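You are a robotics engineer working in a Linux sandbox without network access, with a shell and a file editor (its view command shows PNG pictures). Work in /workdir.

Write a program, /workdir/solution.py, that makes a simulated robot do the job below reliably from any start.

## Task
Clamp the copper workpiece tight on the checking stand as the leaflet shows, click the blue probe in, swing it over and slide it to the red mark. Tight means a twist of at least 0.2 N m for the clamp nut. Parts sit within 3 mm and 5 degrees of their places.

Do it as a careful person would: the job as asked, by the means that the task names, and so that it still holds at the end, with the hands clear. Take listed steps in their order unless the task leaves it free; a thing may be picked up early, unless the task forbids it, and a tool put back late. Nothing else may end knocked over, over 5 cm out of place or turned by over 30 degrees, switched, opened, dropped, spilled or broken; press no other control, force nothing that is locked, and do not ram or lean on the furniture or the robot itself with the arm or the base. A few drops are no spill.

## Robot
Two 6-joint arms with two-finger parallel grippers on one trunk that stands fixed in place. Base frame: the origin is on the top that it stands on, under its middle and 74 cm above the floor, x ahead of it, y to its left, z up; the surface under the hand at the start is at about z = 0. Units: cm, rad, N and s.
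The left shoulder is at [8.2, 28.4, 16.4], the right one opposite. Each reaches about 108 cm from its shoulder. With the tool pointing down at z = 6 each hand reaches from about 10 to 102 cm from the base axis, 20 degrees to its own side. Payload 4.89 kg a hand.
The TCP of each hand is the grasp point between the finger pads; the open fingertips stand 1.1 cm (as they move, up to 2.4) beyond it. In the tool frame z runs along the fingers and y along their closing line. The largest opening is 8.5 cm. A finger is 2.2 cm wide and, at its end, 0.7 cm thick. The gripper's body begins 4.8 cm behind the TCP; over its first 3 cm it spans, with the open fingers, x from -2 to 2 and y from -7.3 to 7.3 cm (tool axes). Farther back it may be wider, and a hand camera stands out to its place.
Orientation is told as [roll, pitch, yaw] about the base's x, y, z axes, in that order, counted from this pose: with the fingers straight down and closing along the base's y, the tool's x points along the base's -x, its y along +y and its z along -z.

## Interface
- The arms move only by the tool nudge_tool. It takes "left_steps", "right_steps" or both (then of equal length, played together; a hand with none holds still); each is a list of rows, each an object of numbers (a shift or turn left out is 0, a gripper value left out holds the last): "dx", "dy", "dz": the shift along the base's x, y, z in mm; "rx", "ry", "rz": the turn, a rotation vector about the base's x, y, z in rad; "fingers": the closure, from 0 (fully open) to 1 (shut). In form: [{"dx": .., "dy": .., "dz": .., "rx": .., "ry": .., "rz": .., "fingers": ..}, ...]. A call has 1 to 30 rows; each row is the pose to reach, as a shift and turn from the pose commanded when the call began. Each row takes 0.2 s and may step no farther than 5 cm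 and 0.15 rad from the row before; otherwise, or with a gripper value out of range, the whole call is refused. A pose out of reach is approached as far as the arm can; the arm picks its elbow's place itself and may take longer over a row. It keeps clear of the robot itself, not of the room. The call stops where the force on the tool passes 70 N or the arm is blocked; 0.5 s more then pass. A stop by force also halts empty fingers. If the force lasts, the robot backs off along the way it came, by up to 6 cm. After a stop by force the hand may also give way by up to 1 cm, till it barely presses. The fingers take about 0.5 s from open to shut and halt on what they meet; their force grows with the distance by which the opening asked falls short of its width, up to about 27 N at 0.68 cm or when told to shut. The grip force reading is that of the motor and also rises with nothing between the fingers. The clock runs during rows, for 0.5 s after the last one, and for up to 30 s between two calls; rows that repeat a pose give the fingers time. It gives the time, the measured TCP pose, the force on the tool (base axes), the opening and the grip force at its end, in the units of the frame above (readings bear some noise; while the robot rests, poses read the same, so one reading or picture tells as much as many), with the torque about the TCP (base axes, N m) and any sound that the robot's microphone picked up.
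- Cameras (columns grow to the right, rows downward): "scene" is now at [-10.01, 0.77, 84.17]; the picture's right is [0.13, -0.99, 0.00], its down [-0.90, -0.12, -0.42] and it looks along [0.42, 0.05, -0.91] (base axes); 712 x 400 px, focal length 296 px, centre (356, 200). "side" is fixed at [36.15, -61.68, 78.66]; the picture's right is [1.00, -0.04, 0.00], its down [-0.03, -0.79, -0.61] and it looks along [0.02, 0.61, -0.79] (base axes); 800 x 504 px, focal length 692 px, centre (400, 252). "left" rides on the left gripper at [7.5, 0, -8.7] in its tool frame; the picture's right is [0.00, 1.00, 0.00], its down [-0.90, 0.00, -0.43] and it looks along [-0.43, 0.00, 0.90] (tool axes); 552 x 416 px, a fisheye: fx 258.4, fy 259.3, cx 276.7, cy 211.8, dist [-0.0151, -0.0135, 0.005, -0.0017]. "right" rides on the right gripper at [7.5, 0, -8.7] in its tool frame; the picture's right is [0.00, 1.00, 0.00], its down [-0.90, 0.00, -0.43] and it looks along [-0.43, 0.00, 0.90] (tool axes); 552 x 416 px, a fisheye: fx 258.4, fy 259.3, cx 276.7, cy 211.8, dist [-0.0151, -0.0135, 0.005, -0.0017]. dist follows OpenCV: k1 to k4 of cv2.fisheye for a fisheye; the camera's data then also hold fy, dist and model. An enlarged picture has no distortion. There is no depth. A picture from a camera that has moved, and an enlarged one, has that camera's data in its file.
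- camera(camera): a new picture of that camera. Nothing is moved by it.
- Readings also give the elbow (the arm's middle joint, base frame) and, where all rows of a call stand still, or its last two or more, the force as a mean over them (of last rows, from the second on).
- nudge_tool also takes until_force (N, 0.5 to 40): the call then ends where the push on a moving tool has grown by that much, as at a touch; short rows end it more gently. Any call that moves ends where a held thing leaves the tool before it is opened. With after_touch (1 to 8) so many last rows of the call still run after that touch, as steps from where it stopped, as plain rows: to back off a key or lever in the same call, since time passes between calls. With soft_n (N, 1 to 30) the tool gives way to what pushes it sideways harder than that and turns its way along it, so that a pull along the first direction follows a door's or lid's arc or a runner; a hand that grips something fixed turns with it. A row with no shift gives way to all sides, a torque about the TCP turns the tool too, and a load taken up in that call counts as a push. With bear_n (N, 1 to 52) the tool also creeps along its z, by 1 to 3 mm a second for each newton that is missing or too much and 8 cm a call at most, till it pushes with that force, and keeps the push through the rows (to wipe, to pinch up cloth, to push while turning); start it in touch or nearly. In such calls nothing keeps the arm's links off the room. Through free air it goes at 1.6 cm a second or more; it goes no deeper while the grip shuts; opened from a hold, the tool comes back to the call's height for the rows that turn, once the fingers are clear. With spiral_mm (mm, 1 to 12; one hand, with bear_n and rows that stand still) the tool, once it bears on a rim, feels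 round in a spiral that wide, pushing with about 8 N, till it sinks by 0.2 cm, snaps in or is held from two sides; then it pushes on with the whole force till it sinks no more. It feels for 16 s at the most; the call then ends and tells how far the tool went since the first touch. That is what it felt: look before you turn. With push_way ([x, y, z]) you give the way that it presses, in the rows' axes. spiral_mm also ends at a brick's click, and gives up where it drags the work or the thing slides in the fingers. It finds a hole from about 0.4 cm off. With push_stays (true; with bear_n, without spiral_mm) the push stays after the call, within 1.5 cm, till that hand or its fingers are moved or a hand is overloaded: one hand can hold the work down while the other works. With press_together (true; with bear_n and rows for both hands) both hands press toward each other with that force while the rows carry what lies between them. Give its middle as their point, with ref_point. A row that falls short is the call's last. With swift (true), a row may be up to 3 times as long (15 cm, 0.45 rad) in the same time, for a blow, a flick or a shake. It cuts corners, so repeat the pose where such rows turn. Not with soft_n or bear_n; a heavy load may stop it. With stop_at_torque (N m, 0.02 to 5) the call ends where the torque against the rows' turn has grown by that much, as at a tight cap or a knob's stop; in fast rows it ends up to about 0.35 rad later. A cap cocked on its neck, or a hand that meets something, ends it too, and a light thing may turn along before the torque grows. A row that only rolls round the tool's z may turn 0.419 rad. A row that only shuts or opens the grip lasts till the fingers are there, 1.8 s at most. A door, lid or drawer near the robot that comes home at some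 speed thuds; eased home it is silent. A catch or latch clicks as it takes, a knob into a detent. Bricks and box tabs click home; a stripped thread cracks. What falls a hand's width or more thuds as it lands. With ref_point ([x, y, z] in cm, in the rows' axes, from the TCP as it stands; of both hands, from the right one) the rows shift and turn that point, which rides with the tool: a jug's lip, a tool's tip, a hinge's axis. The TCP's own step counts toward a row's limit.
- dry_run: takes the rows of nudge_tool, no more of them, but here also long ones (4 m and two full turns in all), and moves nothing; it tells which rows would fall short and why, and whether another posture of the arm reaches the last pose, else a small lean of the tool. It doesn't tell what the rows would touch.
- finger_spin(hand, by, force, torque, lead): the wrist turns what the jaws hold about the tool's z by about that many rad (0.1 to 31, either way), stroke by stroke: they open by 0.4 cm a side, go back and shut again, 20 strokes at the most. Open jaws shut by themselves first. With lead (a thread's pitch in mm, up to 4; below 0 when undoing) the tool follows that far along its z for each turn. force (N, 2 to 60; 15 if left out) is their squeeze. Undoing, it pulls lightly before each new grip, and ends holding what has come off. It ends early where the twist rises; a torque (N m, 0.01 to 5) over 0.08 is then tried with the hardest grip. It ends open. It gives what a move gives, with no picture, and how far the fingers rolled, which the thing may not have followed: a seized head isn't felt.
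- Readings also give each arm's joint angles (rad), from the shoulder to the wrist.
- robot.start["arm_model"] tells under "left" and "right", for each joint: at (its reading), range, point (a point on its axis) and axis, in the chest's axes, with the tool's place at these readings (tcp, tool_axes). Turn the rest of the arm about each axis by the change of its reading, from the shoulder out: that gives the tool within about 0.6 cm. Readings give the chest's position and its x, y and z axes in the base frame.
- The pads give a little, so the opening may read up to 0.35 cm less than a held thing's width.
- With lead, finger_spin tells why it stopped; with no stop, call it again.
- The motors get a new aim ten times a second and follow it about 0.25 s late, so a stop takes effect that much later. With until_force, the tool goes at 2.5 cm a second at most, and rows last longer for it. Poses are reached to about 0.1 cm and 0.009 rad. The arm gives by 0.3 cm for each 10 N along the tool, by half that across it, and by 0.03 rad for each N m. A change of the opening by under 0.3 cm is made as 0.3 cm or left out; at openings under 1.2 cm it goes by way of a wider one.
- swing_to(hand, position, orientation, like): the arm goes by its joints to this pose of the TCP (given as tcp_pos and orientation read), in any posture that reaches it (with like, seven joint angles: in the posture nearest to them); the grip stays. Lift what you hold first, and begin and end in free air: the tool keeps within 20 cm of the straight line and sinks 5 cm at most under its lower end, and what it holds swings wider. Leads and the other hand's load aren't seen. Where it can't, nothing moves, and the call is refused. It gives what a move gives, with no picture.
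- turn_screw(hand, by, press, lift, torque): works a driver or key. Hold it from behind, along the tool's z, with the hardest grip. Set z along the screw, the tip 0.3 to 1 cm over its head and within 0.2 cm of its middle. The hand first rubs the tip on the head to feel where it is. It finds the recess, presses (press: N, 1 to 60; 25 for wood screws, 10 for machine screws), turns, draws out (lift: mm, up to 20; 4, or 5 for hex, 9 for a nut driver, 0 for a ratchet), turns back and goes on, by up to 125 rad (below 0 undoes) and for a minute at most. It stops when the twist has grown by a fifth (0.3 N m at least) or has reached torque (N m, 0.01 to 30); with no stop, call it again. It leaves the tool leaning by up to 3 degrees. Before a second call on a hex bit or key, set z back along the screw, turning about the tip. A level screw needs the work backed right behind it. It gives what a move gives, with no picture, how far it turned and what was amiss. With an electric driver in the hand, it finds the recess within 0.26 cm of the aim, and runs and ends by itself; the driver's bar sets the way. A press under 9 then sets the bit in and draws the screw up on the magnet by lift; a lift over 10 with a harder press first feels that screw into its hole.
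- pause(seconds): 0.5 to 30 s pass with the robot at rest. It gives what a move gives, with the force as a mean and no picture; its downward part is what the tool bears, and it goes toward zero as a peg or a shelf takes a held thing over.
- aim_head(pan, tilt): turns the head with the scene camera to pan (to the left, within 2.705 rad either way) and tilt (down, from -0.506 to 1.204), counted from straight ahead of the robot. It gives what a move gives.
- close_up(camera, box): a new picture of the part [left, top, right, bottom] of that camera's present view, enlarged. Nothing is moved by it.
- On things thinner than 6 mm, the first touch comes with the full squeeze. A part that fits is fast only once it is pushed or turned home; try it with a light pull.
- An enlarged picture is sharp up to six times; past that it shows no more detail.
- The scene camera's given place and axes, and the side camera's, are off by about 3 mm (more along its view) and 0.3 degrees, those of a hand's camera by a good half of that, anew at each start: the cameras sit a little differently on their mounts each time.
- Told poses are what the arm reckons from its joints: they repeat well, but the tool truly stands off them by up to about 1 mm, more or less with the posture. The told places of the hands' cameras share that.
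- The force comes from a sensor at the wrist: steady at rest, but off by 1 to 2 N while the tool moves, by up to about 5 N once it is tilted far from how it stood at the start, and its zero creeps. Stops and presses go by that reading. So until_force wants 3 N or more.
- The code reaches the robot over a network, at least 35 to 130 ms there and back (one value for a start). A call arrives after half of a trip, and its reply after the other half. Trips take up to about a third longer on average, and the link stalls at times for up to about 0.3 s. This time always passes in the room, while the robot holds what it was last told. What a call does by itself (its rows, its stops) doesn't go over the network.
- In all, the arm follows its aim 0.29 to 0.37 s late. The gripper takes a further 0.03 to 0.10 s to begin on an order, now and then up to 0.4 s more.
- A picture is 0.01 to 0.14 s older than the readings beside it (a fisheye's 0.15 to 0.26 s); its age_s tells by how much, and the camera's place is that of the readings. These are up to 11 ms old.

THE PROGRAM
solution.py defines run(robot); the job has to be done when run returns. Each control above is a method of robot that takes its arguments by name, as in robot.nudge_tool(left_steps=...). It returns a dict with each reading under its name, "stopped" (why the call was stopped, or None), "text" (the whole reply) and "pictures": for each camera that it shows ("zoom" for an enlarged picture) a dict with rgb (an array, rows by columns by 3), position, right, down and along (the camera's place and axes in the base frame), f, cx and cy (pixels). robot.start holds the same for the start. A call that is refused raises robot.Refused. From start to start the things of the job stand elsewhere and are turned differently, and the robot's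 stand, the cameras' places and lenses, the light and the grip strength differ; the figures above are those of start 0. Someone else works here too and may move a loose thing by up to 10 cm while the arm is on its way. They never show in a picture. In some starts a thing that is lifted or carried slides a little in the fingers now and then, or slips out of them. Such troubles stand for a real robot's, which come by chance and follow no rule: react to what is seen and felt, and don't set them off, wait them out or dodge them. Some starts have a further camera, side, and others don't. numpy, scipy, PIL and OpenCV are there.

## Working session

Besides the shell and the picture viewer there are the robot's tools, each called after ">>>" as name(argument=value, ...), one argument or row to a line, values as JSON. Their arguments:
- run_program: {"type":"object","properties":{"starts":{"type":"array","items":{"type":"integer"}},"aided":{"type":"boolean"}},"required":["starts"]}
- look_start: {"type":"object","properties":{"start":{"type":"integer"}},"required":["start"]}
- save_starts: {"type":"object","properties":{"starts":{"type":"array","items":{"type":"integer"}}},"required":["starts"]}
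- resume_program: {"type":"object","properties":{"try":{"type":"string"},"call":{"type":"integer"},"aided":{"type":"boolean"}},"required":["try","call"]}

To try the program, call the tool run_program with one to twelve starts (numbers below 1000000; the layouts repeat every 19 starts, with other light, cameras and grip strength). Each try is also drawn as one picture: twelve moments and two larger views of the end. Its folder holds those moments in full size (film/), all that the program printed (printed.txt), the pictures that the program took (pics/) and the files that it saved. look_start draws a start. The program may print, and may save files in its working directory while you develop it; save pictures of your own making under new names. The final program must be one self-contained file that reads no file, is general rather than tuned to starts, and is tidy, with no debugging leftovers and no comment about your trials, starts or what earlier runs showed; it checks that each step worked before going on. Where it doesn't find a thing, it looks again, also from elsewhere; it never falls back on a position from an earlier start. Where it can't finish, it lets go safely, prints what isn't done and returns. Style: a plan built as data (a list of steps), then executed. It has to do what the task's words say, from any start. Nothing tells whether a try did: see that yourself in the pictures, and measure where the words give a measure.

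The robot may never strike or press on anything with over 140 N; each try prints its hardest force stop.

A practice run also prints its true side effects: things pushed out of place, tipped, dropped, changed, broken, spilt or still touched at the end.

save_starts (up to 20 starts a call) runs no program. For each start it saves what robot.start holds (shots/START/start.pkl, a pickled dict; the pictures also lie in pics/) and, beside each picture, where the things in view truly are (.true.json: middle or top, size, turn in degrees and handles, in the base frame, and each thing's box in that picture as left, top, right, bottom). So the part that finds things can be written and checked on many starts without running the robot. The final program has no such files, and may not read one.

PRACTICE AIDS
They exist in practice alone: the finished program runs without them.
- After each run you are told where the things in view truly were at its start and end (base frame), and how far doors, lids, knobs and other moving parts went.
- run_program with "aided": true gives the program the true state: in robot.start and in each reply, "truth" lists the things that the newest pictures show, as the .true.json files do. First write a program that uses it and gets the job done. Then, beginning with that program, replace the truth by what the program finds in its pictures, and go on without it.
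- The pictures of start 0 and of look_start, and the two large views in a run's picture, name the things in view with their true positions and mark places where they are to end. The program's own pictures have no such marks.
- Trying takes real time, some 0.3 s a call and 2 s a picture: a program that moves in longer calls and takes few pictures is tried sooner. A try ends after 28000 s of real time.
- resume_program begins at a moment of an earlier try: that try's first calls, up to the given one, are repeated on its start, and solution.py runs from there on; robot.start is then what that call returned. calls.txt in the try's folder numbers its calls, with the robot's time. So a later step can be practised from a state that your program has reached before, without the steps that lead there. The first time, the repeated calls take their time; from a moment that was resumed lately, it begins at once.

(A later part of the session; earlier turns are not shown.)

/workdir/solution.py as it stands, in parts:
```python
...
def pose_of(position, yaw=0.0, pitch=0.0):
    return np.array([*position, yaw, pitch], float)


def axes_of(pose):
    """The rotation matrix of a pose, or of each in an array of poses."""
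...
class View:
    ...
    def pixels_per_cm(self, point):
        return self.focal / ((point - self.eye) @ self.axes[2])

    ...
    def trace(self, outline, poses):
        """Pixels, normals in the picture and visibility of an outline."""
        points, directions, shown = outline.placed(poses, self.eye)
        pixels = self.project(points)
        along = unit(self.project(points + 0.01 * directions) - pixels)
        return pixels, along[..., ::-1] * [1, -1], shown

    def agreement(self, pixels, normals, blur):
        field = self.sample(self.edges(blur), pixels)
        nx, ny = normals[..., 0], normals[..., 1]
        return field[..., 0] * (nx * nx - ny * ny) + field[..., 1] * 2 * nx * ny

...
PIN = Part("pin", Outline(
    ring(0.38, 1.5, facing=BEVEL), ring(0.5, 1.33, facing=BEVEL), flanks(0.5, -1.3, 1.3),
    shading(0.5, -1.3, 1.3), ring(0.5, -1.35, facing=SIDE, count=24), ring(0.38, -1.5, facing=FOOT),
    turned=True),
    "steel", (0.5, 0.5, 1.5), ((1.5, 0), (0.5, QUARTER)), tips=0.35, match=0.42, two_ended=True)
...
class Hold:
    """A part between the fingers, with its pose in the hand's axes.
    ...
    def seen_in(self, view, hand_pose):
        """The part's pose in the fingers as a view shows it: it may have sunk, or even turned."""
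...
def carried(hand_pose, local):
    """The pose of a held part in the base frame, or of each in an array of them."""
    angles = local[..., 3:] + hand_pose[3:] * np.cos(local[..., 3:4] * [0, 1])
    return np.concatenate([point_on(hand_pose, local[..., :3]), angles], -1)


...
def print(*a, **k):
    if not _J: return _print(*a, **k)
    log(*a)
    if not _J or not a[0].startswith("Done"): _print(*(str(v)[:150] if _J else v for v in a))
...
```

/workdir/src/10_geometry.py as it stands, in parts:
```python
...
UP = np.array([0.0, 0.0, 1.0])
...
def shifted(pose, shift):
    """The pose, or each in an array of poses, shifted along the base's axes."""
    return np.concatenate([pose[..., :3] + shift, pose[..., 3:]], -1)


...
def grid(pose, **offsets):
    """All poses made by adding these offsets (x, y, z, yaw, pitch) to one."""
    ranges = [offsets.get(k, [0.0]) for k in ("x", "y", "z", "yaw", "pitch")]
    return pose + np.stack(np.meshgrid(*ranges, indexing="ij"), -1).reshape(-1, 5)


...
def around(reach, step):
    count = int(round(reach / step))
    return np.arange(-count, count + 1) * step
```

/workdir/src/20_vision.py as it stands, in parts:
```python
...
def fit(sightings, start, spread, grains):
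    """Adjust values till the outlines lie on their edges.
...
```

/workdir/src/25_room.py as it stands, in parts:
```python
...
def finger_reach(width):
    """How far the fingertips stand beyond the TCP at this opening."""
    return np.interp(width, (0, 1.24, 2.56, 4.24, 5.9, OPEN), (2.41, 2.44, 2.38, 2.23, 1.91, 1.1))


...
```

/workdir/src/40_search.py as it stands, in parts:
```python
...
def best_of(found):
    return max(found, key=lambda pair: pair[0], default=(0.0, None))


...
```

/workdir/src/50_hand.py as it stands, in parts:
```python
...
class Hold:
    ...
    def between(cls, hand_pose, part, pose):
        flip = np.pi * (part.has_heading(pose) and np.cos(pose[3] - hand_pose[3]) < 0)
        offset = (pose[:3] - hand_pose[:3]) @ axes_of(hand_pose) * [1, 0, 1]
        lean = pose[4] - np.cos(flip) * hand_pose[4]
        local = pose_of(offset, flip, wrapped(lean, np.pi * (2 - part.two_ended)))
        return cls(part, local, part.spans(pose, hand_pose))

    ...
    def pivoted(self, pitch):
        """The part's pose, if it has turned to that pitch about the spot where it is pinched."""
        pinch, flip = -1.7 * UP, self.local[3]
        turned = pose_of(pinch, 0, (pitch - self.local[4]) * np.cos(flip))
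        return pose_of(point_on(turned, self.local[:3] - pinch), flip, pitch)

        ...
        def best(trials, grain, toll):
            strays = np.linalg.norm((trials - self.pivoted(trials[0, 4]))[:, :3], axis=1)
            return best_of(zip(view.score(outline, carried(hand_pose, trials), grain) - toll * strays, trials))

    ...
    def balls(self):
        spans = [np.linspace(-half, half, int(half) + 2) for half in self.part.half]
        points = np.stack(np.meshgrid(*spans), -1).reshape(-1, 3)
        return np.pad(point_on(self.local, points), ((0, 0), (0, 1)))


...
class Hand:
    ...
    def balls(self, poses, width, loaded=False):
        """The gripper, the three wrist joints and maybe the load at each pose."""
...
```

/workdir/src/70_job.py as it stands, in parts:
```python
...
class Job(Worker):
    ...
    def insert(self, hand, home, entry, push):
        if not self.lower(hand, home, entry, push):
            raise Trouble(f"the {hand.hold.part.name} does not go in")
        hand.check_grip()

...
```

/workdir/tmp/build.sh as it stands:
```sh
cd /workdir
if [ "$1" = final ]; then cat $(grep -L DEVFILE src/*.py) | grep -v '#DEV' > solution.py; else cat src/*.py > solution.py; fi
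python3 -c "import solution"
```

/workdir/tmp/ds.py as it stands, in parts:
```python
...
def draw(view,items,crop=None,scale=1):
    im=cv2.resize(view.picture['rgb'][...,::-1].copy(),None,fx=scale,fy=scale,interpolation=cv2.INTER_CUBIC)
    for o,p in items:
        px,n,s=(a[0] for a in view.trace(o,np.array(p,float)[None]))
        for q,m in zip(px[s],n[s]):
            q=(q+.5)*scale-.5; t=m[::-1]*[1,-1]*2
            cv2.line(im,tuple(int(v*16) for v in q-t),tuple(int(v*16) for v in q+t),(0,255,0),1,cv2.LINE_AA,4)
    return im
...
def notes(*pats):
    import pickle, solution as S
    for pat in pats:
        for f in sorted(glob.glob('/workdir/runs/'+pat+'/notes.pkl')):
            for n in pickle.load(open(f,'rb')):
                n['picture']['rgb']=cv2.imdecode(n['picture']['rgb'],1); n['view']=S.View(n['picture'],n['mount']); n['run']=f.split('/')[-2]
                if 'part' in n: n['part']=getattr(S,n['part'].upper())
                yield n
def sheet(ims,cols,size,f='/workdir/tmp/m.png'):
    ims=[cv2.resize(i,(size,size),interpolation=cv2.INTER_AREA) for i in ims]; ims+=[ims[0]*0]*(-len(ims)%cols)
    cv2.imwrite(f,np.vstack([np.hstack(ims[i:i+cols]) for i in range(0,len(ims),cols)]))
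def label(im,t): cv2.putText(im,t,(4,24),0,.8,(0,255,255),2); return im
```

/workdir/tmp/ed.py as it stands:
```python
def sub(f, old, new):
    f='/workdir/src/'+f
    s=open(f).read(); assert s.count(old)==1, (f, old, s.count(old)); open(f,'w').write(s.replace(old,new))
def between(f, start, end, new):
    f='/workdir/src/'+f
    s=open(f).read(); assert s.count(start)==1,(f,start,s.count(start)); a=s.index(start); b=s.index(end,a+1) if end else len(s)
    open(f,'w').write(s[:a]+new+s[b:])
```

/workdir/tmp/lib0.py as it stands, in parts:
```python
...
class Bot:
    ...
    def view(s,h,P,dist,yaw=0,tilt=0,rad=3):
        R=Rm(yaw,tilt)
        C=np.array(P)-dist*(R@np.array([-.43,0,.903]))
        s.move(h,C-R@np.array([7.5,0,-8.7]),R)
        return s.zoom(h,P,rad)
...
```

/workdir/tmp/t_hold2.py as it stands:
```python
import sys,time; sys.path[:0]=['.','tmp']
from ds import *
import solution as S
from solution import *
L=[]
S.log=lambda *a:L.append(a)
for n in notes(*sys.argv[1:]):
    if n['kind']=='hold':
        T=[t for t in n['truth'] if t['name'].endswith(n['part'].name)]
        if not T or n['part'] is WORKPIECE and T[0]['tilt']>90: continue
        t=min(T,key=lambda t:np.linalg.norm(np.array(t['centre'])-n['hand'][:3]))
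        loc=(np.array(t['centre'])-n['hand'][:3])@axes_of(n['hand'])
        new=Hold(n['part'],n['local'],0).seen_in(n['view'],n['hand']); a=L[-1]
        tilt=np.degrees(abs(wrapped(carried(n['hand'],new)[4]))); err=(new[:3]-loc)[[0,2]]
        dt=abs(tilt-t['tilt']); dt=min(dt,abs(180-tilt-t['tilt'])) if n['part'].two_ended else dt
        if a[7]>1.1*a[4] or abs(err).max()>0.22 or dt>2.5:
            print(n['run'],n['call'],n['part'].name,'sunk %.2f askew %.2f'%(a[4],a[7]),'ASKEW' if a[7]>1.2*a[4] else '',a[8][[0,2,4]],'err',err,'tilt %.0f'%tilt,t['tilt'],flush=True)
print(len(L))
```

>>> run_program(
  starts=[12,13,10],
  aided=true,
)

```text
start 12: the program ran to its end; ended at 413 s after 271 calls; force stops 0; side effects: none; picture: runs/049_start12/film.png
truly, at the start (base frame, cm): locating pin middle [30.4, 18.8, 1.5], turned -64.0 degrees; locating pin middle [36.9, 9.6, 1.5], turned 30.0 degrees; copper test workpiece middle [25.5, -3.1, 0.8], turned -86.0 degrees; clamp washer middle [44.5, 10.5, 2.1], turned -90.0 degrees; clamp nut middle [17.8, 17.4, 0.8], turned -172.0 degrees; gauging probe middle [27.0, -23.0, 6.6], turned -90.0 degrees; probe leaflet middle [58.6, -1.0, 13.3], turned -86.0 degrees; swing arm middle [42.3, -15.3, 8.0], turned to 80.0 degrees (shut 0.0, open 80.0); probe slide middle [40.9, -16.8, 7.9], slid to 0.0 (shut 0.0, open 4.2); notebook middle [60.0, 35.0, 0.7], turned -84.0 degrees
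truly, at the end (base frame, cm): locating pin middle [33.0, -0.7, 2.1], turned -127.0 degrees; locating pin middle [33.0, -10.3, 2.1], turned 32.0 degrees; copper test workpiece middle [33.0, -5.4, 2.8], turned -90.0 degrees; clamp washer middle [44.5, 10.5, 2.1], turned -90.0 degrees; clamp nut middle [17.8, 17.4, 0.8], turned -172.0 degrees; gauging probe middle [27.0, -23.0, 6.6], turned -90.0 degrees; probe slide middle [40.9, -16.8, 7.9], slid to 0.0 (shut 0.0, open 4.2); swing arm middle [42.3, -15.3, 8.0], turned to 80.0 degrees (shut 0.0, open 80.0); probe leaflet middle [58.6, -1.0, 13.3], turned -86.0 degrees
truly, parts that move: swing arm turns from 0 (shut) to 80 (open) degrees: 80 at the start, 80 to 80 on the way, 80 at the end; probe slide slides from 0 (shut) to 42 (open) mm: 0 at the start, 0 to 0 on the way, 0 at the end
The job is done.

start 13: the program ran to its end; ended at 463 s after 269 calls; force stops 0; side effects: none; picture: runs/049_start13/film.png
truly, at the start (base frame, cm): locating pin middle [23.3, -18.2, 1.5], turned 140.0 degrees; locating pin middle [37.7, -3.1, 1.5], turned 153.0 degrees; copper test workpiece middle [33.5, 23.0, 0.8], turned -12.0 degrees; clamp washer middle [34.5, 15.5, 2.1], turned -90.0 degrees; clamp nut middle [24.4, 32.9, 0.8], turned 78.0 degrees; gauging probe middle [17.0, -18.0, 6.6], turned -90.0 degrees; probe leaflet middle [52.5, -0.2, 13.3], turned -91.0 degrees; swing arm middle [32.3, -10.3, 8.0], turned to 80.0 degrees (shut 0.0, open 80.0); probe slide middle [30.9, -11.8, 7.9], slid to 0.0 (shut 0.0, open 4.2); notebook middle [50.0, 40.0, 0.7], turned -84.0 degrees
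truly, at the end (base frame, cm): locating pin middle [23.0, -5.3, 2.1], turned 141.0 degrees; locating pin middle [23.0, 4.3, 2.1], turned 27.0 degrees; copper test workpiece middle [23.0, -0.4, 2.8], turned -90.0 degrees; clamp washer middle [34.5, 15.5, 2.1], turned -90.0 degrees; clamp nut middle [24.4, 32.9, 0.8], turned 78.0 degrees; gauging probe middle [17.0, -18.0, 6.6], turned -90.0 degrees; swing arm middle [32.3, -10.3, 8.0], turned to 80.0 degrees (shut 0.0, open 80.0); probe slide middle [30.9, -11.8, 7.9], slid to 0.0 (shut 0.0, open 4.2); probe leaflet middle [52.5, -0.2, 13.3], turned -91.0 degrees
truly, parts that move: swing arm turns from 0 (shut) to 80 (open) degrees: 80 at the start, 80 to 80 on the way, 80 at the end; probe slide slides from 0 (shut) to 42 (open) mm: 0 at the start, 0 to 0 on the way, 0 at the end
The job is done.

start 10: the program ran to its end; ended at 354 s after 224 calls; force stops 0; side effects: none; picture: runs/049_start10/film.png
truly, at the start (base frame, cm): locating pin middle [16.8, -8.7, 1.5], turned 10.0 degrees; locating pin middle [22.1, 11.3, 1.5], turned 126.0 degrees; copper test workpiece middle [24.7, -10.0, 0.8], turned 78.0 degrees; clamp washer middle [44.5, 10.5, 2.1], turned -90.0 degrees; clamp nut middle [44.3, 5.4, 0.8], turned -70.0 degrees; gauging probe middle [27.0, -23.0, 6.6], turned -90.0 degrees; notebook middle [60.0, 35.0, 0.7], turned -84.0 degrees; probe leaflet middle [59.2, -17.6, 13.3], turned -91.0 degrees; probe slide middle [40.9, -16.8, 7.9], slid to 0.0 (shut 0.0, open 4.2); swing arm middle [42.3, -15.3, 8.0], turned to 80.0 degrees (shut 0.0, open 80.0); clogged element middle [41.0, -57.0, 2.8], turned -90.0 degrees; scrap tray middle [36.0, -45.8, 1.5], turned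 -90.0 degrees; filter leaflet middle [61.9, -72.0, 13.3], turned -90.0 degrees
truly, at the end (base frame, cm): locating pin middle [33.0, -10.3, 2.1], turned 11.0 degrees; locating pin middle [33.0, -0.7, 2.1], turned 57.0 degrees; copper test workpiece middle [33.0, -5.5, 2.8], turned -90.0 degrees; clamp washer middle [44.5, 10.5, 2.1], turned -90.0 degrees; clamp nut middle [44.3, 5.4, 0.8], turned -70.0 degrees; gauging probe middle [27.0, -23.0, 6.6], turned -90.0 degrees; probe slide middle [40.9, -16.8, 7.9], slid to 0.0 (shut 0.0, open 4.2); swing arm middle [42.3, -15.3, 8.0], turned to 80.0 degrees (shut 0.0, open 80.0); probe leaflet middle [59.2, -17.6, 13.3], turned -91.0 degrees
truly, parts that move: probe slide slides from 0 (shut) to 42 (open) mm: 0 at the start, 0 to 0 on the way, 0 at the end; swing arm turns from 0 (shut) to 80 (open) degrees: 80 at the start, 80 to 80 on the way, 80 at the end
The job is done.
```

```bash
cd /workdir; for s in 12 13 10; do echo == $s; sed -n '/Done: put in the second/,$p' runs/049_start$s/log.txt | cut -c1-170 | head -16; done
```

```text
== 12
[195 296] Done: put in the second pin.
[199 300] approach right [25.75 -5.27  3.64  0.6   0.  ] room 1.55 cost 0.1 try 0
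[201 302] examine workpiece 0.91 [25.59 -3.06  0.8  -1.5   0.  ] [ 0.02  0.02  0.   -0.    0.  ] [([25.5, -3.1, 0.8], -86.0, 0)]
[210 321] dragged [-2.45 -0.49  0.  ] [-2.45 -0.48  0.   -0.    0.01] 2.81 [1.3 0.  0.1]
[226 334] survey workpiece [(0.67, [23.1, -3.6, 0.8, 4.8, 0.0])] probe [(0.87, [27.1, -23.1, 6.6, 0.0, 0.0])] nut [(0.77, [17.9, 17.3, 0.8, 0.0, 0.0])] washer [(0.83, [44
[232 349] approach right [30.83 -3.08 22.    0.    0.  ] room 14.93 cost 0.05 try 0
[234 350] look round [25.58 -3.08  0.  ] [(0.82, [23.2, -3.5, 0.8, -1.5, 0.0])]
[238 361] approach right [23.18 -3.48  2.5   1.64  0.  ] room 0.82 cost 0.63 try 0
[240 362] examine workpiece 1.12 [23.16 -3.55  0.8   4.79  0.  ] [-0.02 -0.06  0.    6.29  0.  ] [([23.1, -3.6, 0.8], -86.0, 0)]
[248 381] gripped [23.16 -3.59  2.48  1.64  0.01] [-0.   -0.04 -0.02 -0.    0.01] 4.37 [-0.3 -0.3  1.5] [0.1, 27.9]
[251 384] hold workpiece [ 0.05 -0.   -1.68  3.14  0.  ] sunk 0.95 [-0.06 -0.01  0.02  0.   -0.  ] askew 0.94 [-0.08 -0.01  0.04  0.   -0.  ] False
[254 389] approach right [33.06 -5.42  4.46  1.57  0.  ] room 0.74 cost 0.69 try 0
[256 390] hold workpiece [-0.01 -0.   -1.66  3.14  0.  ] sunk 0.88 [-0.05 -0.03  0.02  0.   -0.  ] askew 0.88 [-0.04 -0.03  0.01  0.   -0.  ] False
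[260 397] touch [-0.03 -0.02  2.18 -0.    0.  ] [-0.1  0.5 -0.2] True
[261 399] press [-0.01 -0.02  0.02 -0.    0.  ] [-3.  -2.5 10.8] False
[266 403] seated workpiece 1.01 [0.04 0.   0.04 0.   0.  ]
== 13
[187 330] Done: put in the second pin.
[194 343] approach left [35.67 22.51  3.64  0.    0.  ] room 1.55 cost 0.0 try 0
[196 344] examine workpiece 0.79 [33.48 22.96  0.8  -0.2   0.  ] [-0.03  0.    0.    0.    0.  ] [([33.5, 23.0, 0.8], -12.0, 0)]
[204 363] dragged [0.49 2.45 0.  ] [ 0.48  2.42 -0.04  0.    0.  ] 2.8 [-1.2 -1.   0.4]
[220 374] survey workpiece [(0.83, [34.0, 25.3, 0.8, -0.2, 0.0]), (0.34, [37.1, 24.7, 0.8, 2.9, 0.0])] probe [(0.88, [17.0, -18.1, 6.6, 0.0, 0.0])] nut [(1.04, [24.4, 32.
[226 390] approach left [38.76 22.96 22.    0.    0.  ] room 12.54 cost 0.0 try 0
[228 391] look round [33.51 22.96  0.  ] [(0.87, [34.0, 25.3, 0.8, -0.2, 0.0]), (0.37, [31.6, 25.8, 0.8, 2.9, 0.0]), (0.34, [37.1, 24.7, 0.8, 2.9, 0.0])]
[232 400] approach left [34.01 25.31  2.5  -0.23  0.  ] room 0.82 cost 0.51 try 0
[234 401] examine workpiece 0.8 [34.01 25.34  0.8  -0.22  0.  ] [0.   0.03 0.   0.01 0.  ] [([34.0, 25.4, 0.8], -12.0, 0)]
[242 421] gripped [33.99 25.34  2.5  -0.22 -0.  ] [-0.02  0.    0.   -0.   -0.  ] 4.36 [-1.   0.7  0.4] [23.5, 0.0]
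[245 424] hold workpiece [ 0.02  0.   -1.7   0.    0.  ] sunk 0.79 [ 0.04 -0.09 -0.06  0.    0.  ] askew 0.78 [ 0.04 -0.09 -0.05  0.    0.  ] False
[249 433] approach left [22.97 -0.44  4.56 -1.57 -0.  ] room 0.83 cost 0.59 try 0
[251 434] hold workpiece [ 0.06 -0.   -1.76  0.    0.  ] sunk 0.78 [-0.02 -0.04  0.1   0.    0.  ] askew 0.77 [-0.04 -0.04  0.14  0.    0.01] False
[257 445] touch [-0.01 -0.01  0.49  0.    0.  ] [-0.3 -0.9 -0.1] True
[258 448] press [ 0.04 -0.01  0.02 -0.01 -0.  ] [-0.5 -3.1  8. ] False
[264 453] seated workpiece 0.87 [-0.01 -0.01 -0.06 -0.01  0.  ]
== 10
[138 208] Done: put in the second pin.
[146 222] approach right [25.01 -7.78  3.64  0.    0.  ] room 1.62 cost 0.05 try 0
[148 223] examine workpiece 0.82 [ 24.64 -10.01   0.8    1.37   0.  ] [ 0.05 -0.07  0.   -0.01  0.  ] [([24.7, -10.0, 0.8], 78.0, 0)]
[157 244] dragged [-2.45 -0.49  0.  ] [-2.3  -0.64 -0.05  0.    0.01] 2.79 [1.5 0.4 1.4]
[173 257] survey workpiece [(0.66, [22.1, -10.5, 0.8, 1.4, 0.0])] probe [(0.87, [27.0, -23.0, 6.6, 0.0, 0.0])] nut [(0.88, [44.2, 5.4, 0.8, 0.0, 0.0])] washer [(0.87, [44
[179 274] approach right [29.84 -9.94 22.    0.    0.  ] room 11.31 cost 0.04 try 0
[181 275] look round [24.59 -9.94  0.  ] [(0.8, [22.1, -10.5, 0.8, 1.4, 0.0])]
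[185 286] approach right [ 22.08 -10.53   2.5    1.36   0.  ] room 0.82 cost 0.6 try 0
[187 287] examine workpiece 0.94 [ 22.15 -10.55   0.8    1.36   0.  ] [ 0.06 -0.02  0.   -0.    0.  ] [([22.2, -10.5, 0.8], 78.0, 0)]
[195 306] gripped [ 22.17 -10.51   2.55   1.36   0.  ] [0.02 0.04 0.05 0.   0.  ] 4.35 [0.7 1.  1.3] [0.1, 40.2]
[198 310] hold workpiece [-0.04  0.   -1.75  0.   -0.  ] sunk 0.77 [-0.01  0.06  0.04  0.    0.  ] askew 0.77 [-0.03  0.06  0.09  0.    0.01] False
[203 322] approach right [32.9  -5.51  4.51 -1.57 -0.  ] room 0.78 cost 1.11 try 0
[205 323] hold workpiece [-0.05  0.   -1.71  0.    0.  ] sunk 0.7 [ 0.02 -0.04 -0.11  0.   -0.  ] askew 0.76 [-0.1  -0.05  0.03  0.    0.01] False
[212 337] touch [-0.   -0.05 -0.06  0.    0.  ] [ 1.1 -0.1  0.3] True
[213 339] press [ 0.03 -0.01 -0.07 -0.    0.  ] [ 1.9 -1.7 10.9] False
[219 345] seated workpiece 0.83 [ 0.05  0.04 -0.01 -0.    0.  ]
```

```bash
cd /workdir; sh tmp/build.sh; for s in 12 13; do echo == $s; sed -n '1,/Done: put in the second/p' runs/049_start$s/log.txt | grep -v "hold\|touch\|press\|gauge" | sed 's/survey.*pin/survey pin/' | cut -c1-230 ; done
```

```text
== 12
[46 64] bearings [41.3  -4.95  0.    0.    0.  ] [50.06 -1.86  0.    0.06  0.  ] 80.19
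[46 64] Done: find the checking stand.
[61 77] survey pin [(0.5, [37.0, 9.5, 1.5, 0.0, 0.0]), (0.45, [30.4, 18.7, 1.5, 0.0, 0.0]), (0.31, [43.2, -19.7, 1.5, 0.0, 0.0])]
[67 116] approach left [36.98  9.52  4.28  0.    0.  ] room 2.15 cost 0.03 try 0
[69 117] examine pin 0.65 [36.99  9.61  1.5   0.    0.  ] [0.02 0.09 0.   0.   0.  ] [([30.4, 18.8, 1.5], -64.0, 0), ([36.9, 9.6, 1.5], 30.0, 0)]
[77 131] gripped [37.04  9.66  4.3  -0.    0.01] [ 0.05  0.05  0.02 -0.    0.01] 0.99 [ 0.2 -0.2  0.6] [28.0, 0.1]
[83 140] approach left [ 33.05 -10.26   4.99   0.     0.  ] room 0.84 cost 0.51 try 0
[98 158] seated pin 0.69 [ 0.03  0.   -0.07  0.    0.  ]
[98 158] Done: put in the first pin.
[102 164] approach left [30.37 18.71  4.28  0.8   0.  ] room 1.05 cost 0.44 try 0
[104 165] examine pin 0.94 [30.45 18.81  1.5   0.    0.  ] [0.08 0.1  0.   0.   0.  ] [([30.4, 18.8, 1.5], -64.0, 0), ([33.0, -10.3, 2.1], 30.0, 0)]
[112 180] gripped [30.42 18.9   4.27  0.8   0.01] [-0.03  0.09 -0.01  0.    0.01] 0.99 [ 0.  -0.6  0.6] [27.9, 0.1]
[119 192] approach left [33.06 -0.69  4.86 -1.2   0.01] room 0.71 cost 0.76 try 0
[138 215] approach left [ 18.   -16.46   4.3   -1.57  -0.25] room 2.04 cost 0.03 try 0
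[148 229] set down [ 18.03 -15.94   1.81  -1.57  -0.  ] [-0.2 -0.3 -0.3]
[158 246] approach right [ 18.03 -15.94   4.28   0.     0.  ] room 2.15 cost 0.04 try 0
[160 247] examine pin 0.69 [ 18.1  -17.38   1.5    0.     0.  ] [ 0.07 -1.45  0.    1.57  0.  ] [([18.0, -17.4, 1.5], 162.0, 0), ([33.0, -10.3, 2.1], 30.0, 0)]
[163 252] approach right [ 18.1  -17.38   4.28   0.     0.  ] room 2.15 cost 0.04 try 0
[165 253] examine pin 0.79 [ 18.09 -17.38   1.5    0.     0.  ] [-0.01  0.01  0.    0.    0.  ] [([18.0, -17.4, 1.5], 162.0, 0), ([33.0, -10.3, 2.1], 30.0, 0)]
[173 268] gripped [ 18.08 -17.46   4.21   0.     0.01] [-0.01 -0.08 -0.07  0.    0.01] 0.99 [-0.1  0.6  0.2] [0.1, 28.1]
[179 278] approach right [33.06 -0.66  4.83  1.2   0.01] room 0.68 cost 0.81 try 0
[195 296] seated pin 0.89 [-0.01  0.01 -0.11  0.    0.  ]
[195 296] Done: put in the second pin.
== 13
[46 67] bearings [31.23 -0.02  0.    0.    0.  ] [43.    0.55  0.   -0.01  0.  ] 80.04
[46 67] Done: find the checking stand.
[61 80] survey pin [(0.7, [23.3, -18.3, 1.5, 0.0, 0.0]), (0.37, [38.2, -12.6, 0.5, -1.5, 1.6]), (0.32, [33.1, -14.6, 1.5, 0.0, 0.0]), (0.31, [37.5, -3.1, 1.5, 0.0, 0.0])]
[67 120] approach right [ 23.27 -18.28   4.28   0.6    0.  ] room 0.92 cost 0.62 try 0
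[69 121] examine pin 0.9 [ 23.28 -18.22   1.5    0.     0.  ] [0.01 0.05 0.   0.   0.  ] [([23.3, -18.2, 1.5], 140.0, 0), ([37.7, -3.1, 1.5], 153.0, 0)]
[77 137] gripped [ 23.25 -18.2    4.26   0.6    0.  ] [-0.03  0.02 -0.02 -0.    0.  ] 1.0 [ 1.5 -0.7  0.4] [0.0, 23.7]
[83 144] approach right [22.99 -5.33  4.88  0.6   0.  ] room 0.73 cost 0.6 try 0
[97 163] seated pin 0.66 [ 0.04  0.01 -0.14  0.    0.  ]
[97 163] Done: put in the first pin.
[98 165] no approach right [ 38.22 -12.59   2.53  -7.78   0.  ] tries 0 room 0.3
[99 166] no approach right [ 38.22 -12.59   2.53  -7.78   0.  ] tries 0 room 0.28
[100 168] no approach right [ 38.22 -12.59   2.53  -7.78   0.  ] tries 0 room 0.26
[104 176] no approach left [ 38.22 -12.59   2.53  -7.78   0.  ] tries 0 room 0.3
[105 177] no approach left [ 38.22 -12.59   2.53  -7.78   0.  ] tries 0 room 0.28
[106 179] no approach left [ 38.22 -12.59   2.53  -7.78   0.  ] tries 0 room 0.26
[111 187] approach right [ 39.12 -12.52   2.44   0.08   0.  ] room 0.49 cost 13.65 try 0
[113 188] examine pin 0.28 [ 35.82 -14.34   0.5    1.4    1.57] [-2.41 -1.75  0.    2.89  0.  ] [([23.0, -5.3, 2.1], 141.0, 0), ([37.7, -3.1, 1.5], 153.0, 0)]
[114 191] no approach right [ 33.15 -14.62   4.28  -4.     0.  ] tries 0 room -0.17
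[115 193] no approach right [ 33.15 -14.62   4.28  -4.     0.  ] tries 0 room -0.01
[119 200] approach right [ 33.8  -15.64   3.85  -1.     1.15] room 0.09 cost 18.92 try 0
[121 201] examine pin 0.45 [ 35.79 -15.79   0.5   -1.05   1.57] [ 2.64 -1.17 -1.   -1.05  1.57] [([23.0, -5.3, 2.1], 141.0, 0), ([37.7, -3.1, 1.5], 153.0, 0)]
[125 208] approach right [ 36.56 -17.14   2.59  -1.05   0.8 ] room 0.53 cost 1.84 try 0
[127 209] examine pin 0.11 [ 35.13 -15.71   0.5   -0.59   1.57] [-0.65  0.08  0.    0.46  0.  ] [([23.0, -5.3, 2.1], 141.0, 0), ([37.7, -3.1, 1.5], 153.0, 0)]
[142 223] survey pin [(0.37, [37.7, -3.2, 1.5, 0.0, 0.0]), (0.36, [33.2, -14.6, 1.5, 0.0, 0.0]), (0.28, [34.7, -21.5, 1.5, 0.0, 0.0])]
[148 262] approach right [ 41.04 -15.79  22.     0.     0.  ] room 10.05 cost 0.01 try 0
[150 263] look round [ 35.79 -15.79   0.  ] [(0.37, [37.7, -3.2, 1.5, 0.0, 0.0]), (0.36, [33.2, -14.6, 1.5, 0.0, 0.0]), (0.28, [34.7, -21.5, 1.5, 0.0, 0.0])]
[155 279] approach right [37.66 -3.16  4.28  3.4   0.  ] room 0.39 cost 2.91 try 0
[157 280] examine pin 1.01 [37.71 -3.16  1.5   0.    0.  ] [0.05 0.   0.   0.   0.  ] [([23.0, -5.3, 2.1], 141.0, 0), ([37.7, -3.1, 1.5], 153.0, 0)]
[165 296] gripped [37.72 -3.19  4.23  3.4  -0.  ] [ 0.01 -0.03 -0.05  0.   -0.  ] 1.0 [ 1.  -0.2  0.7] [0.0, 24.2]
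[172 310] approach right [22.97  4.25  4.85  1.2  -0.  ] room 0.7 cost 0.75 try 0
[187 330] seated pin 0.84 [ 0.02  0.01 -0.11  0.    0.  ]
[187 330] Done: put in the second pin.
```

```bash
cd /workdir; sed -n '/^\[112 /,/^\[158 /p' runs/049_start12/log.txt | cut -c1-230; cat > tmp/t_h12.py <<'E'
import sys,time; sys.path[:0]=['.','tmp']
from ds import *
import solution as S
from solution import *
ims=[]
for n in notes(sys.argv[1]):
    if n['kind']=='hold' and int(sys.argv[2])<=n['call']<=int(sys.argv[3]):
        T=[t for t in n['truth'] if t['name'].endswith(n['part'].name)]
        t=min(T,key=lambda t:np.linalg.norm(np.array(t['centre'])-n['hand'][:3]))
        new=Hold(n['part'],n['local'],2*n['part'].half[1]).seen_in(n['view'],n['hand'])
        print(n['call'],n['local'],new,'true',(np.array(t['centre'])-n['hand'][:3])@axes_of(n['hand']),t['tilt'],n['hand'])
        ims.append(label(draw(n['view'],[(n['part'].detail or n['part'].outline,carried(n['hand'],new))]),str(n['call'])))
sheet(ims,3,480)
E
OMP_NUM_THREADS=1 python3 tmp/t_h12.py 049_start12 112 158
```

```text
[112 180] gripped [30.42 18.9   4.27  0.8   0.01] [-0.03  0.09 -0.01  0.    0.01] 0.99 [ 0.  -0.6  0.6] [27.9, 0.1]
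[115 182] hold pin [-0.03 -0.   -2.77  0.   -0.01] sunk 0.68 [ 0.01 -0.02  0.01  0.    0.  ] askew 0.67 [ 0.07 -0.02 -0.08  0.    0.01] False
[119 192] approach left [33.06 -0.69  4.86 -1.2   0.01] room 0.71 cost 0.76 try 0
[121 193] hold pin [-0.02 -0.   -2.76  0.   -0.01] sunk 0.32 [-0.   -0.08  0.    0.   -0.  ] askew 0.4 [-0.77  0.02  0.1   0.    0.25] True
[128 201] hold pin [-0.79  0.   -2.65  0.    0.25] sunk 0.26 [-0.07 -0.05  0.    0.   -0.  ] askew 0.62 [ 0.75  0.06 -0.16  0.   -0.25] True
[135 209] hold pin [-0.03  0.   -2.82  0.   -0.  ] sunk 0.33 [ 0.03 -0.06 -0.08  0.   -0.  ] askew 0.42 [-1.04  0.    0.51  0.    0.25] True
[138 215] approach left [ 18.   -16.46   4.3   -1.57  -0.25] room 2.04 cost 0.03 try 0
[140 216] hold pin [-1.07  0.   -2.31  0.    0.25] sunk 0.3 [-0.05  0.02  0.01  0.    0.  ] askew 0.31 [ 0.23  0.02  0.7   0.   -0.38] True
[146 226] touch [ 0.02  0.07  0.24  0.   -0.  ] [-0.3 -0.2  1.4] True
[147 228] press [ 0.03  0.06  0.23  0.   -0.  ] [-0.6  0.3  3.2] False
[148 229] set down [ 18.03 -15.94   1.81  -1.57  -0.  ] [-0.2 -0.3 -0.3]
[158 246] approach right [ 18.03 -15.94   4.28   0.     0.  ] room 2.15 cost 0.04 try 0
115 [-0.03 -0.   -2.77  0.   -0.01] [-0.02 -0.   -2.76  0.   -0.01] true [-0.11  0.   -2.77] 1 [30.39 18.89  7.77  0.8   0.01]
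121 [-0.02 -0.   -2.76  0.   -0.01] [-0.79  0.   -2.65  0.    0.25] true [-0.1   0.02 -2.76] 1 [33.03 -0.63  8.26 -1.2   0.01]
128 [-0.79  0.   -2.65  0.    0.25] [-0.03  0.   -2.82  0.   -0.  ] true [-0.06 -0.05 -2.78] 15 [32.97 -0.76  8.21 -1.6  -0.25]
135 [-0.03  0.   -2.82  0.   -0.  ] [-1.07  0.   -2.31  0.    0.25] true [-0.1  -0.   -2.77] 0 [33.1  -0.7   8.27 -1.6  -0.  ]
140 [-1.07  0.   -2.31  0.    0.25] [-1.12  0.   -2.3   0.    0.25] true [-0.12  0.02 -2.77] 14 [ 17.98 -16.45   6.82  -1.57  -0.24]
```

View /workdir/tmp/m.png

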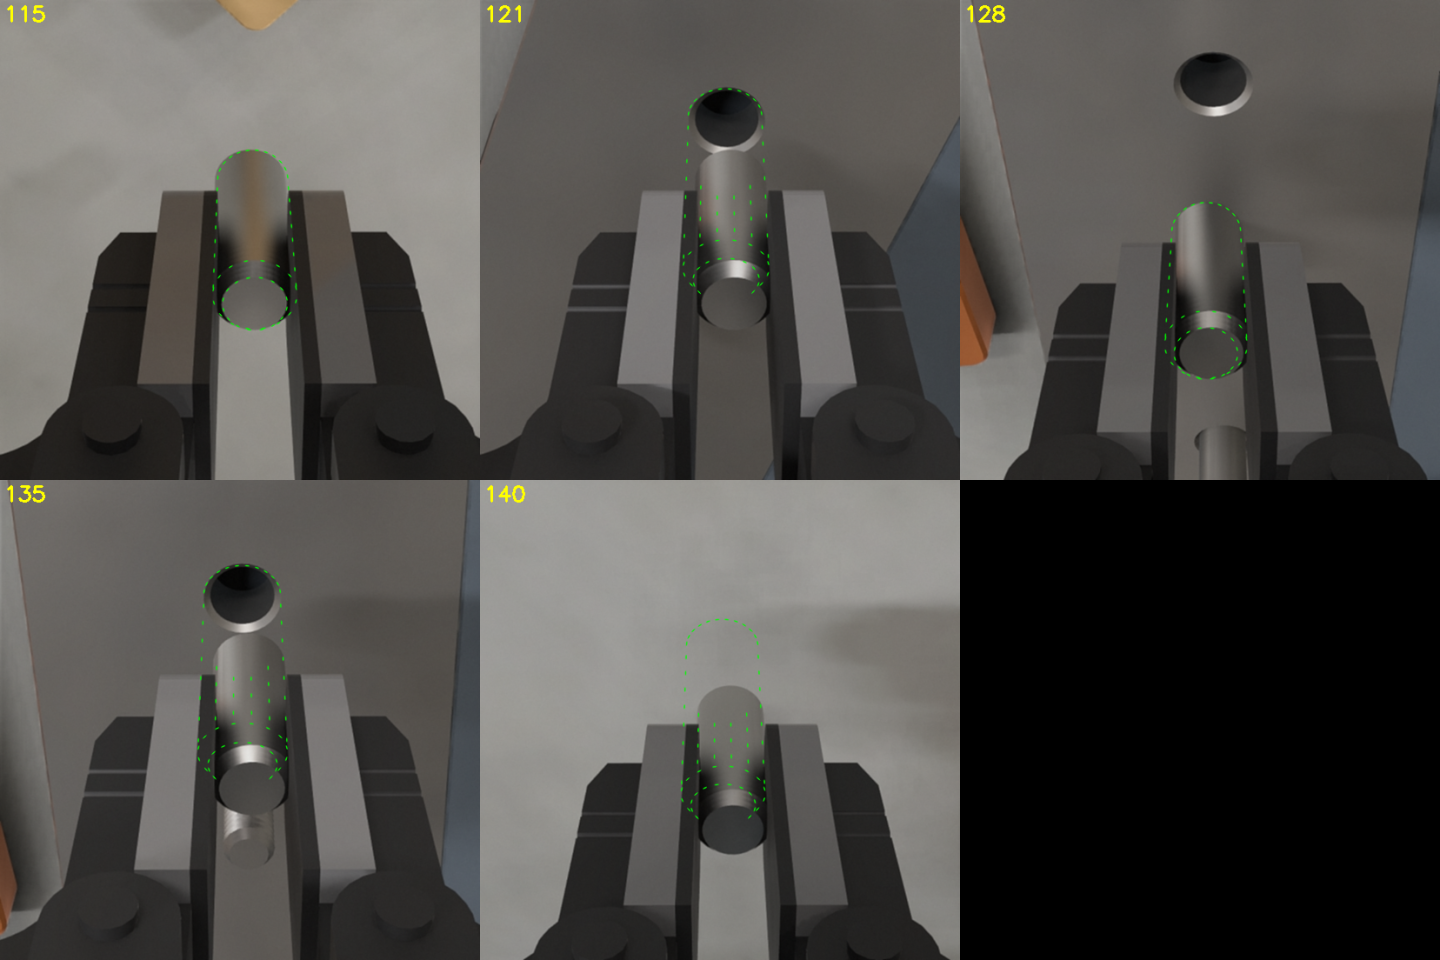

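```bash
cd /workdir; cat > tmp/t_cam.py <<'E'
import sys,time; sys.path[:0]=['.','tmp']
from ds import *
from solution import *
np.set_printoptions(precision=3)
for n in notes(*sys.argv[1:]):
    if n['kind']=='hold':
        p=n['picture']; h=n['hand']; A=axes_of(h)
        print(n['run'],n['call'],n['part'].name,'cam in hand',(np.array(p['position'])-h[:3])@A,'right',np.array(p['right'])@A,'along',np.array(p['along'])@A,'f %.0f'%p['f'],p['cx'],p['cy'],p.get('age_s'))
E
OMP_NUM_THREADS=1 python3 tmp/t_cam.py 049_start12 | cut -c1-200
```

```text
049_start12 80 pin cam in hand [-7.434  0.02   8.763] right [-0.001  1.    -0.003] along [ 0.431 -0.002 -0.902] f 1209 276.8 106.8 0.241
049_start12 85 pin cam in hand [-7.444 -0.025  8.823] right [0.001 1.    0.001] along [ 0.431  0.001 -0.902] f 1223 279.3 107.8 0.251
049_start12 115 pin cam in hand [-7.467 -0.046  8.788] right [0.001 1.    0.001] along [ 0.431  0.    -0.902] f 1198 279.3 105.5 0.233
049_start12 121 pin cam in hand [-7.473  0.036  8.788] right [0.001 1.    0.003] along [ 0.431  0.002 -0.903] f 1198 279.3 105.5 0.256
049_start12 128 pin cam in hand [-7.486  0.086  8.783] right [-0.001  1.    -0.006] along [ 0.429 -0.005 -0.903] f 1177 276.8 167.4 0.24
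049_start12 135 pin cam in hand [-7.506  0.058  8.788] right [-0.001  1.     0.001] along [ 0.431  0.001 -0.903] f 1209 276.8 109.0 0.248
049_start12 140 pin cam in hand [-7.483  0.048  8.768] right [0.001 1.    0.005] along [ 0.43   0.004 -0.903] f 1125 279.1 174.0 0.253
049_start12 176 pin cam in hand [-7.432 -0.003  8.798] right [-0.001  1.    -0.002] along [ 0.431 -0.002 -0.902] f 1208 277.1 99.2 0.17
049_start12 181 pin cam in hand [-7.481 -0.086  8.798] right [-0.     1.     0.001] along [ 0.432  0.001 -0.902] f 1197 279.6 100.5 0.167
049_start12 251 workpiece cam in hand [-7.514 -0.026  8.813] right [ 0.001  1.    -0.   ] along [ 0.431 -0.001 -0.902] f 388 277.8 162.1 0.181
049_start12 256 workpiece cam in hand [-7.51  -0.061  8.77 ] right [0.    1.    0.001] along [ 0.431  0.001 -0.902] f 386 276.4 163.6 0.153
```

```bash
cd /workdir; cat > tmp/e5.py <<'E'
import sys; sys.path.insert(0,'tmp')
from ed import *
between('50_hand.py','        def best(trials, grain, toll):','        differs =','''        def best(trials, grain, toll):
            strays = np.linalg.norm((trials - self.pivoted(trials[0, 4]))[:, [0, 2]], axis=1)
            return best_of(zip(view.score(outline, carried(hand_pose, trials), grain) - toll * strays, trials))

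        def fitted(start, spread, toll):
            local = fit(lambda v: [(view, outline, carried(hand_pose, v))], start, spread, (0.07, 0.05, 0.03))
            return best(local[None], 0.03, toll)

        unmoved, down = grid(self.local, y=around(0.2, 0.05)), -UP @ axes_of(hand_pose)
        gripped = self.balls()[:, 2].max() + finger_reach(self.span)
        dropped = np.vstack([shifted(unmoved, drop * down) for drop in np.arange(0, max(gripped, 0.1), 0.06)])
        score, sunk = best_of(fitted(best(trials, 0.06, 0)[1], [0.05, 0.05, 0.15, 0, 0.005], 0)
                              for trials in (unmoved, dropped))
        shifts = dict(x=around(1, 0.1), y=[0, sunk[1]], z=around(1.2, 0.1))
        trials = [best(grid(self.pivoted(pitch), **shifts), 0.06, 0.16) for pitch in self.local[4] + around(0.6, 0.03)]
        trials.sort(key=lambda pair: -pair[0])
        rival, askew = best_of(fitted(start, [0.3, 0.05, 0.3, 0, 0.1], 0.16) for _, start in trials[:8])
''')
E
python3 tmp/e5.py; sh tmp/build.sh; sed -i "s/Hold(n\['part'\],n\['local'\],0)/Hold(n['part'],n['local'],2*n['part'].half[1])/; s/if not T or/if not T or abs(n['width']-2*n['part'].half[1])>.45 or/" tmp/t_hold2.py
(OMP_NUM_THREADS=1 timeout 570 python3 tmp/t_hold2.py '049_*' '045_start20[0-5]' > tmp/o1.txt 2>&1 &  OMP_NUM_THREADS=1 timeout 570 python3 tmp/t_hold2.py '044_*' > tmp/o2.txt 2>&1; wait); cat tmp/o1.txt tmp/o2.txt
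```

```text
049_start12 121 pin sunk 0.32 askew 0.41 ASKEW [-0.6   0.07  0.53] err [-0.52  0.07] tilt 31 1
049_start12 128 pin sunk 0.24 askew 0.62 ASKEW [ 0.75 -0.16 -0.25] err [ 0.02 -0.03] tilt 15 15
049_start12 140 pin sunk 0.30 askew 0.30  [ 0.    1.03 -0.41] err [-1.    0.48] tilt 0 14
045_start200 190 washer sunk 0.76 askew 0.80  [ 0.2  -0.13 -0.06] err [0.02 0.05] tilt 0 3
045_start200 196 washer sunk 0.71 askew 0.71  [ 0.09 -0.28 -0.06] err [ 0.01 -0.05] tilt 0 3
045_start200 227 nut sunk 0.55 askew 0.68 ASKEW [-0.02  0.08  0.05] err [-0.08 -0.02] tilt 0 0
045_start201 219 washer sunk 0.65 askew 0.62  [ 0.12 -0.01  0.01] err [ 0.01 -0.06] tilt 0 3
045_start201 224 washer sunk 0.74 askew 0.75  [ 0.1  -0.21 -0.06] err [ 0.   -0.09] tilt 0 3
045_start203 213 washer sunk 0.77 askew 0.73  [ 0.06 -0.28 -0.01] err [ 0.22 -0.23] tilt 0 0
045_start203 324 nut sunk 0.59 askew 0.68  [-0.07  0.15  0.06] err [0.06 0.08] tilt 0 1
045_start203 335 nut sunk 0.73 askew 0.71  [-0.08  0.03 -0.02] err [-0.09  0.03] tilt 0 3
045_start203 416 nut sunk 0.53 askew 0.57  [ 0.12  0.   -0.12] err [ 0.27 -0.33] tilt 90 90
045_start203 1458 nut sunk 0.54 askew 0.69 ASKEW [-0.03  0.15  0.  ] err [0.04 0.08] tilt 0 0
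045_start204 191 washer sunk 0.69 askew 0.77  [ 0.21 -0.15 -0.07] err [0.1  0.04] tilt 0 3
045_start204 197 washer sunk 0.67 askew 0.68  [ 0.15 -0.35 -0.06] err [ 0.13 -0.09] tilt 0 3
045_start205 188 washer sunk 0.61 askew 0.57  [ 0.14 -0.04 -0.02] err [0.04 0.01] tilt 0 3
045_start205 228 nut sunk 0.53 askew 0.60  [-0.06  0.07  0.04] err [-0.08 -0.01] tilt 0 3
98
044_start64 195 pin sunk 0.90 askew 0.86  [-0.08 -0.16  0.  ] err [ 0.02 -0.27] tilt 0 180
044_start64 371 washer sunk 0.83 askew 0.87  [ 0.21 -0.23 -0.07] err [-0.09  0.1 ] tilt 0 179
044_start64 376 washer sunk 0.79 askew 0.73  [ 0.29 -0.37 -0.07] err [-0.08  0.06] tilt 1 180
36
```

```bash
cd /workdir; cat > tmp/t_h13.py <<'E'
import sys,time; sys.path[:0]=['.','tmp']
from ds import *
from solution import *
ims=[]
for n in notes('049_start12'):
    if n['kind']=='hold' and n['call'] in (115,121,135):
        v=n['view']; L=pose_of((-0.02,0,-2.76),0,-0.01); G=grid(L,x=around(.3,.03),y=around(.3,.03))
        for g in (.06,.03):
            s=v.score(PIN.outline,carried(n['hand'],G),g); print(n['call'],g,s.max().round(2),G[s.argmax()]-L)
        b=G[s.argmax()]; px,nm,sh=(a[0] for a in v.trace(PIN.outline,carried(n['hand'],b)[None]))
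        a=v.agreement(px,nm,.03*v.pixels_per_cm(n['hand'][:3]))
        im=v.picture['rgb'][...,::-1].copy()
        for p,k in zip(px[sh],a[sh]): cv2.circle(im,tuple(int(q) for q in p),2,(0,255,0) if k>.4 else (0,255,255) if k>0 else (0,0,255),-1)
        ims.append(im[100:450,150:420] if im.shape[0]>450 else im); print(im.shape)
sheet(ims,3,520)
E
OMP_NUM_THREADS=1 python3 tmp/t_h13.py
```

```text
115 0.06 0.59 [ 0.   -0.03  0.    0.    0.  ]
115 0.03 0.68 [ 0.   -0.03  0.    0.    0.  ]
(552, 552, 3)
121 0.06 0.38 [ 0.24 -0.09  0.    0.    0.  ]
121 0.03 0.54 [0.   0.09 0.   0.   0.  ]
(552, 552, 3)
135 0.06 0.47 [-0.03  0.12  0.    0.    0.  ]
135 0.03 0.63 [-0.03  0.12  0.    0.    0.  ]
(552, 552, 3)
```

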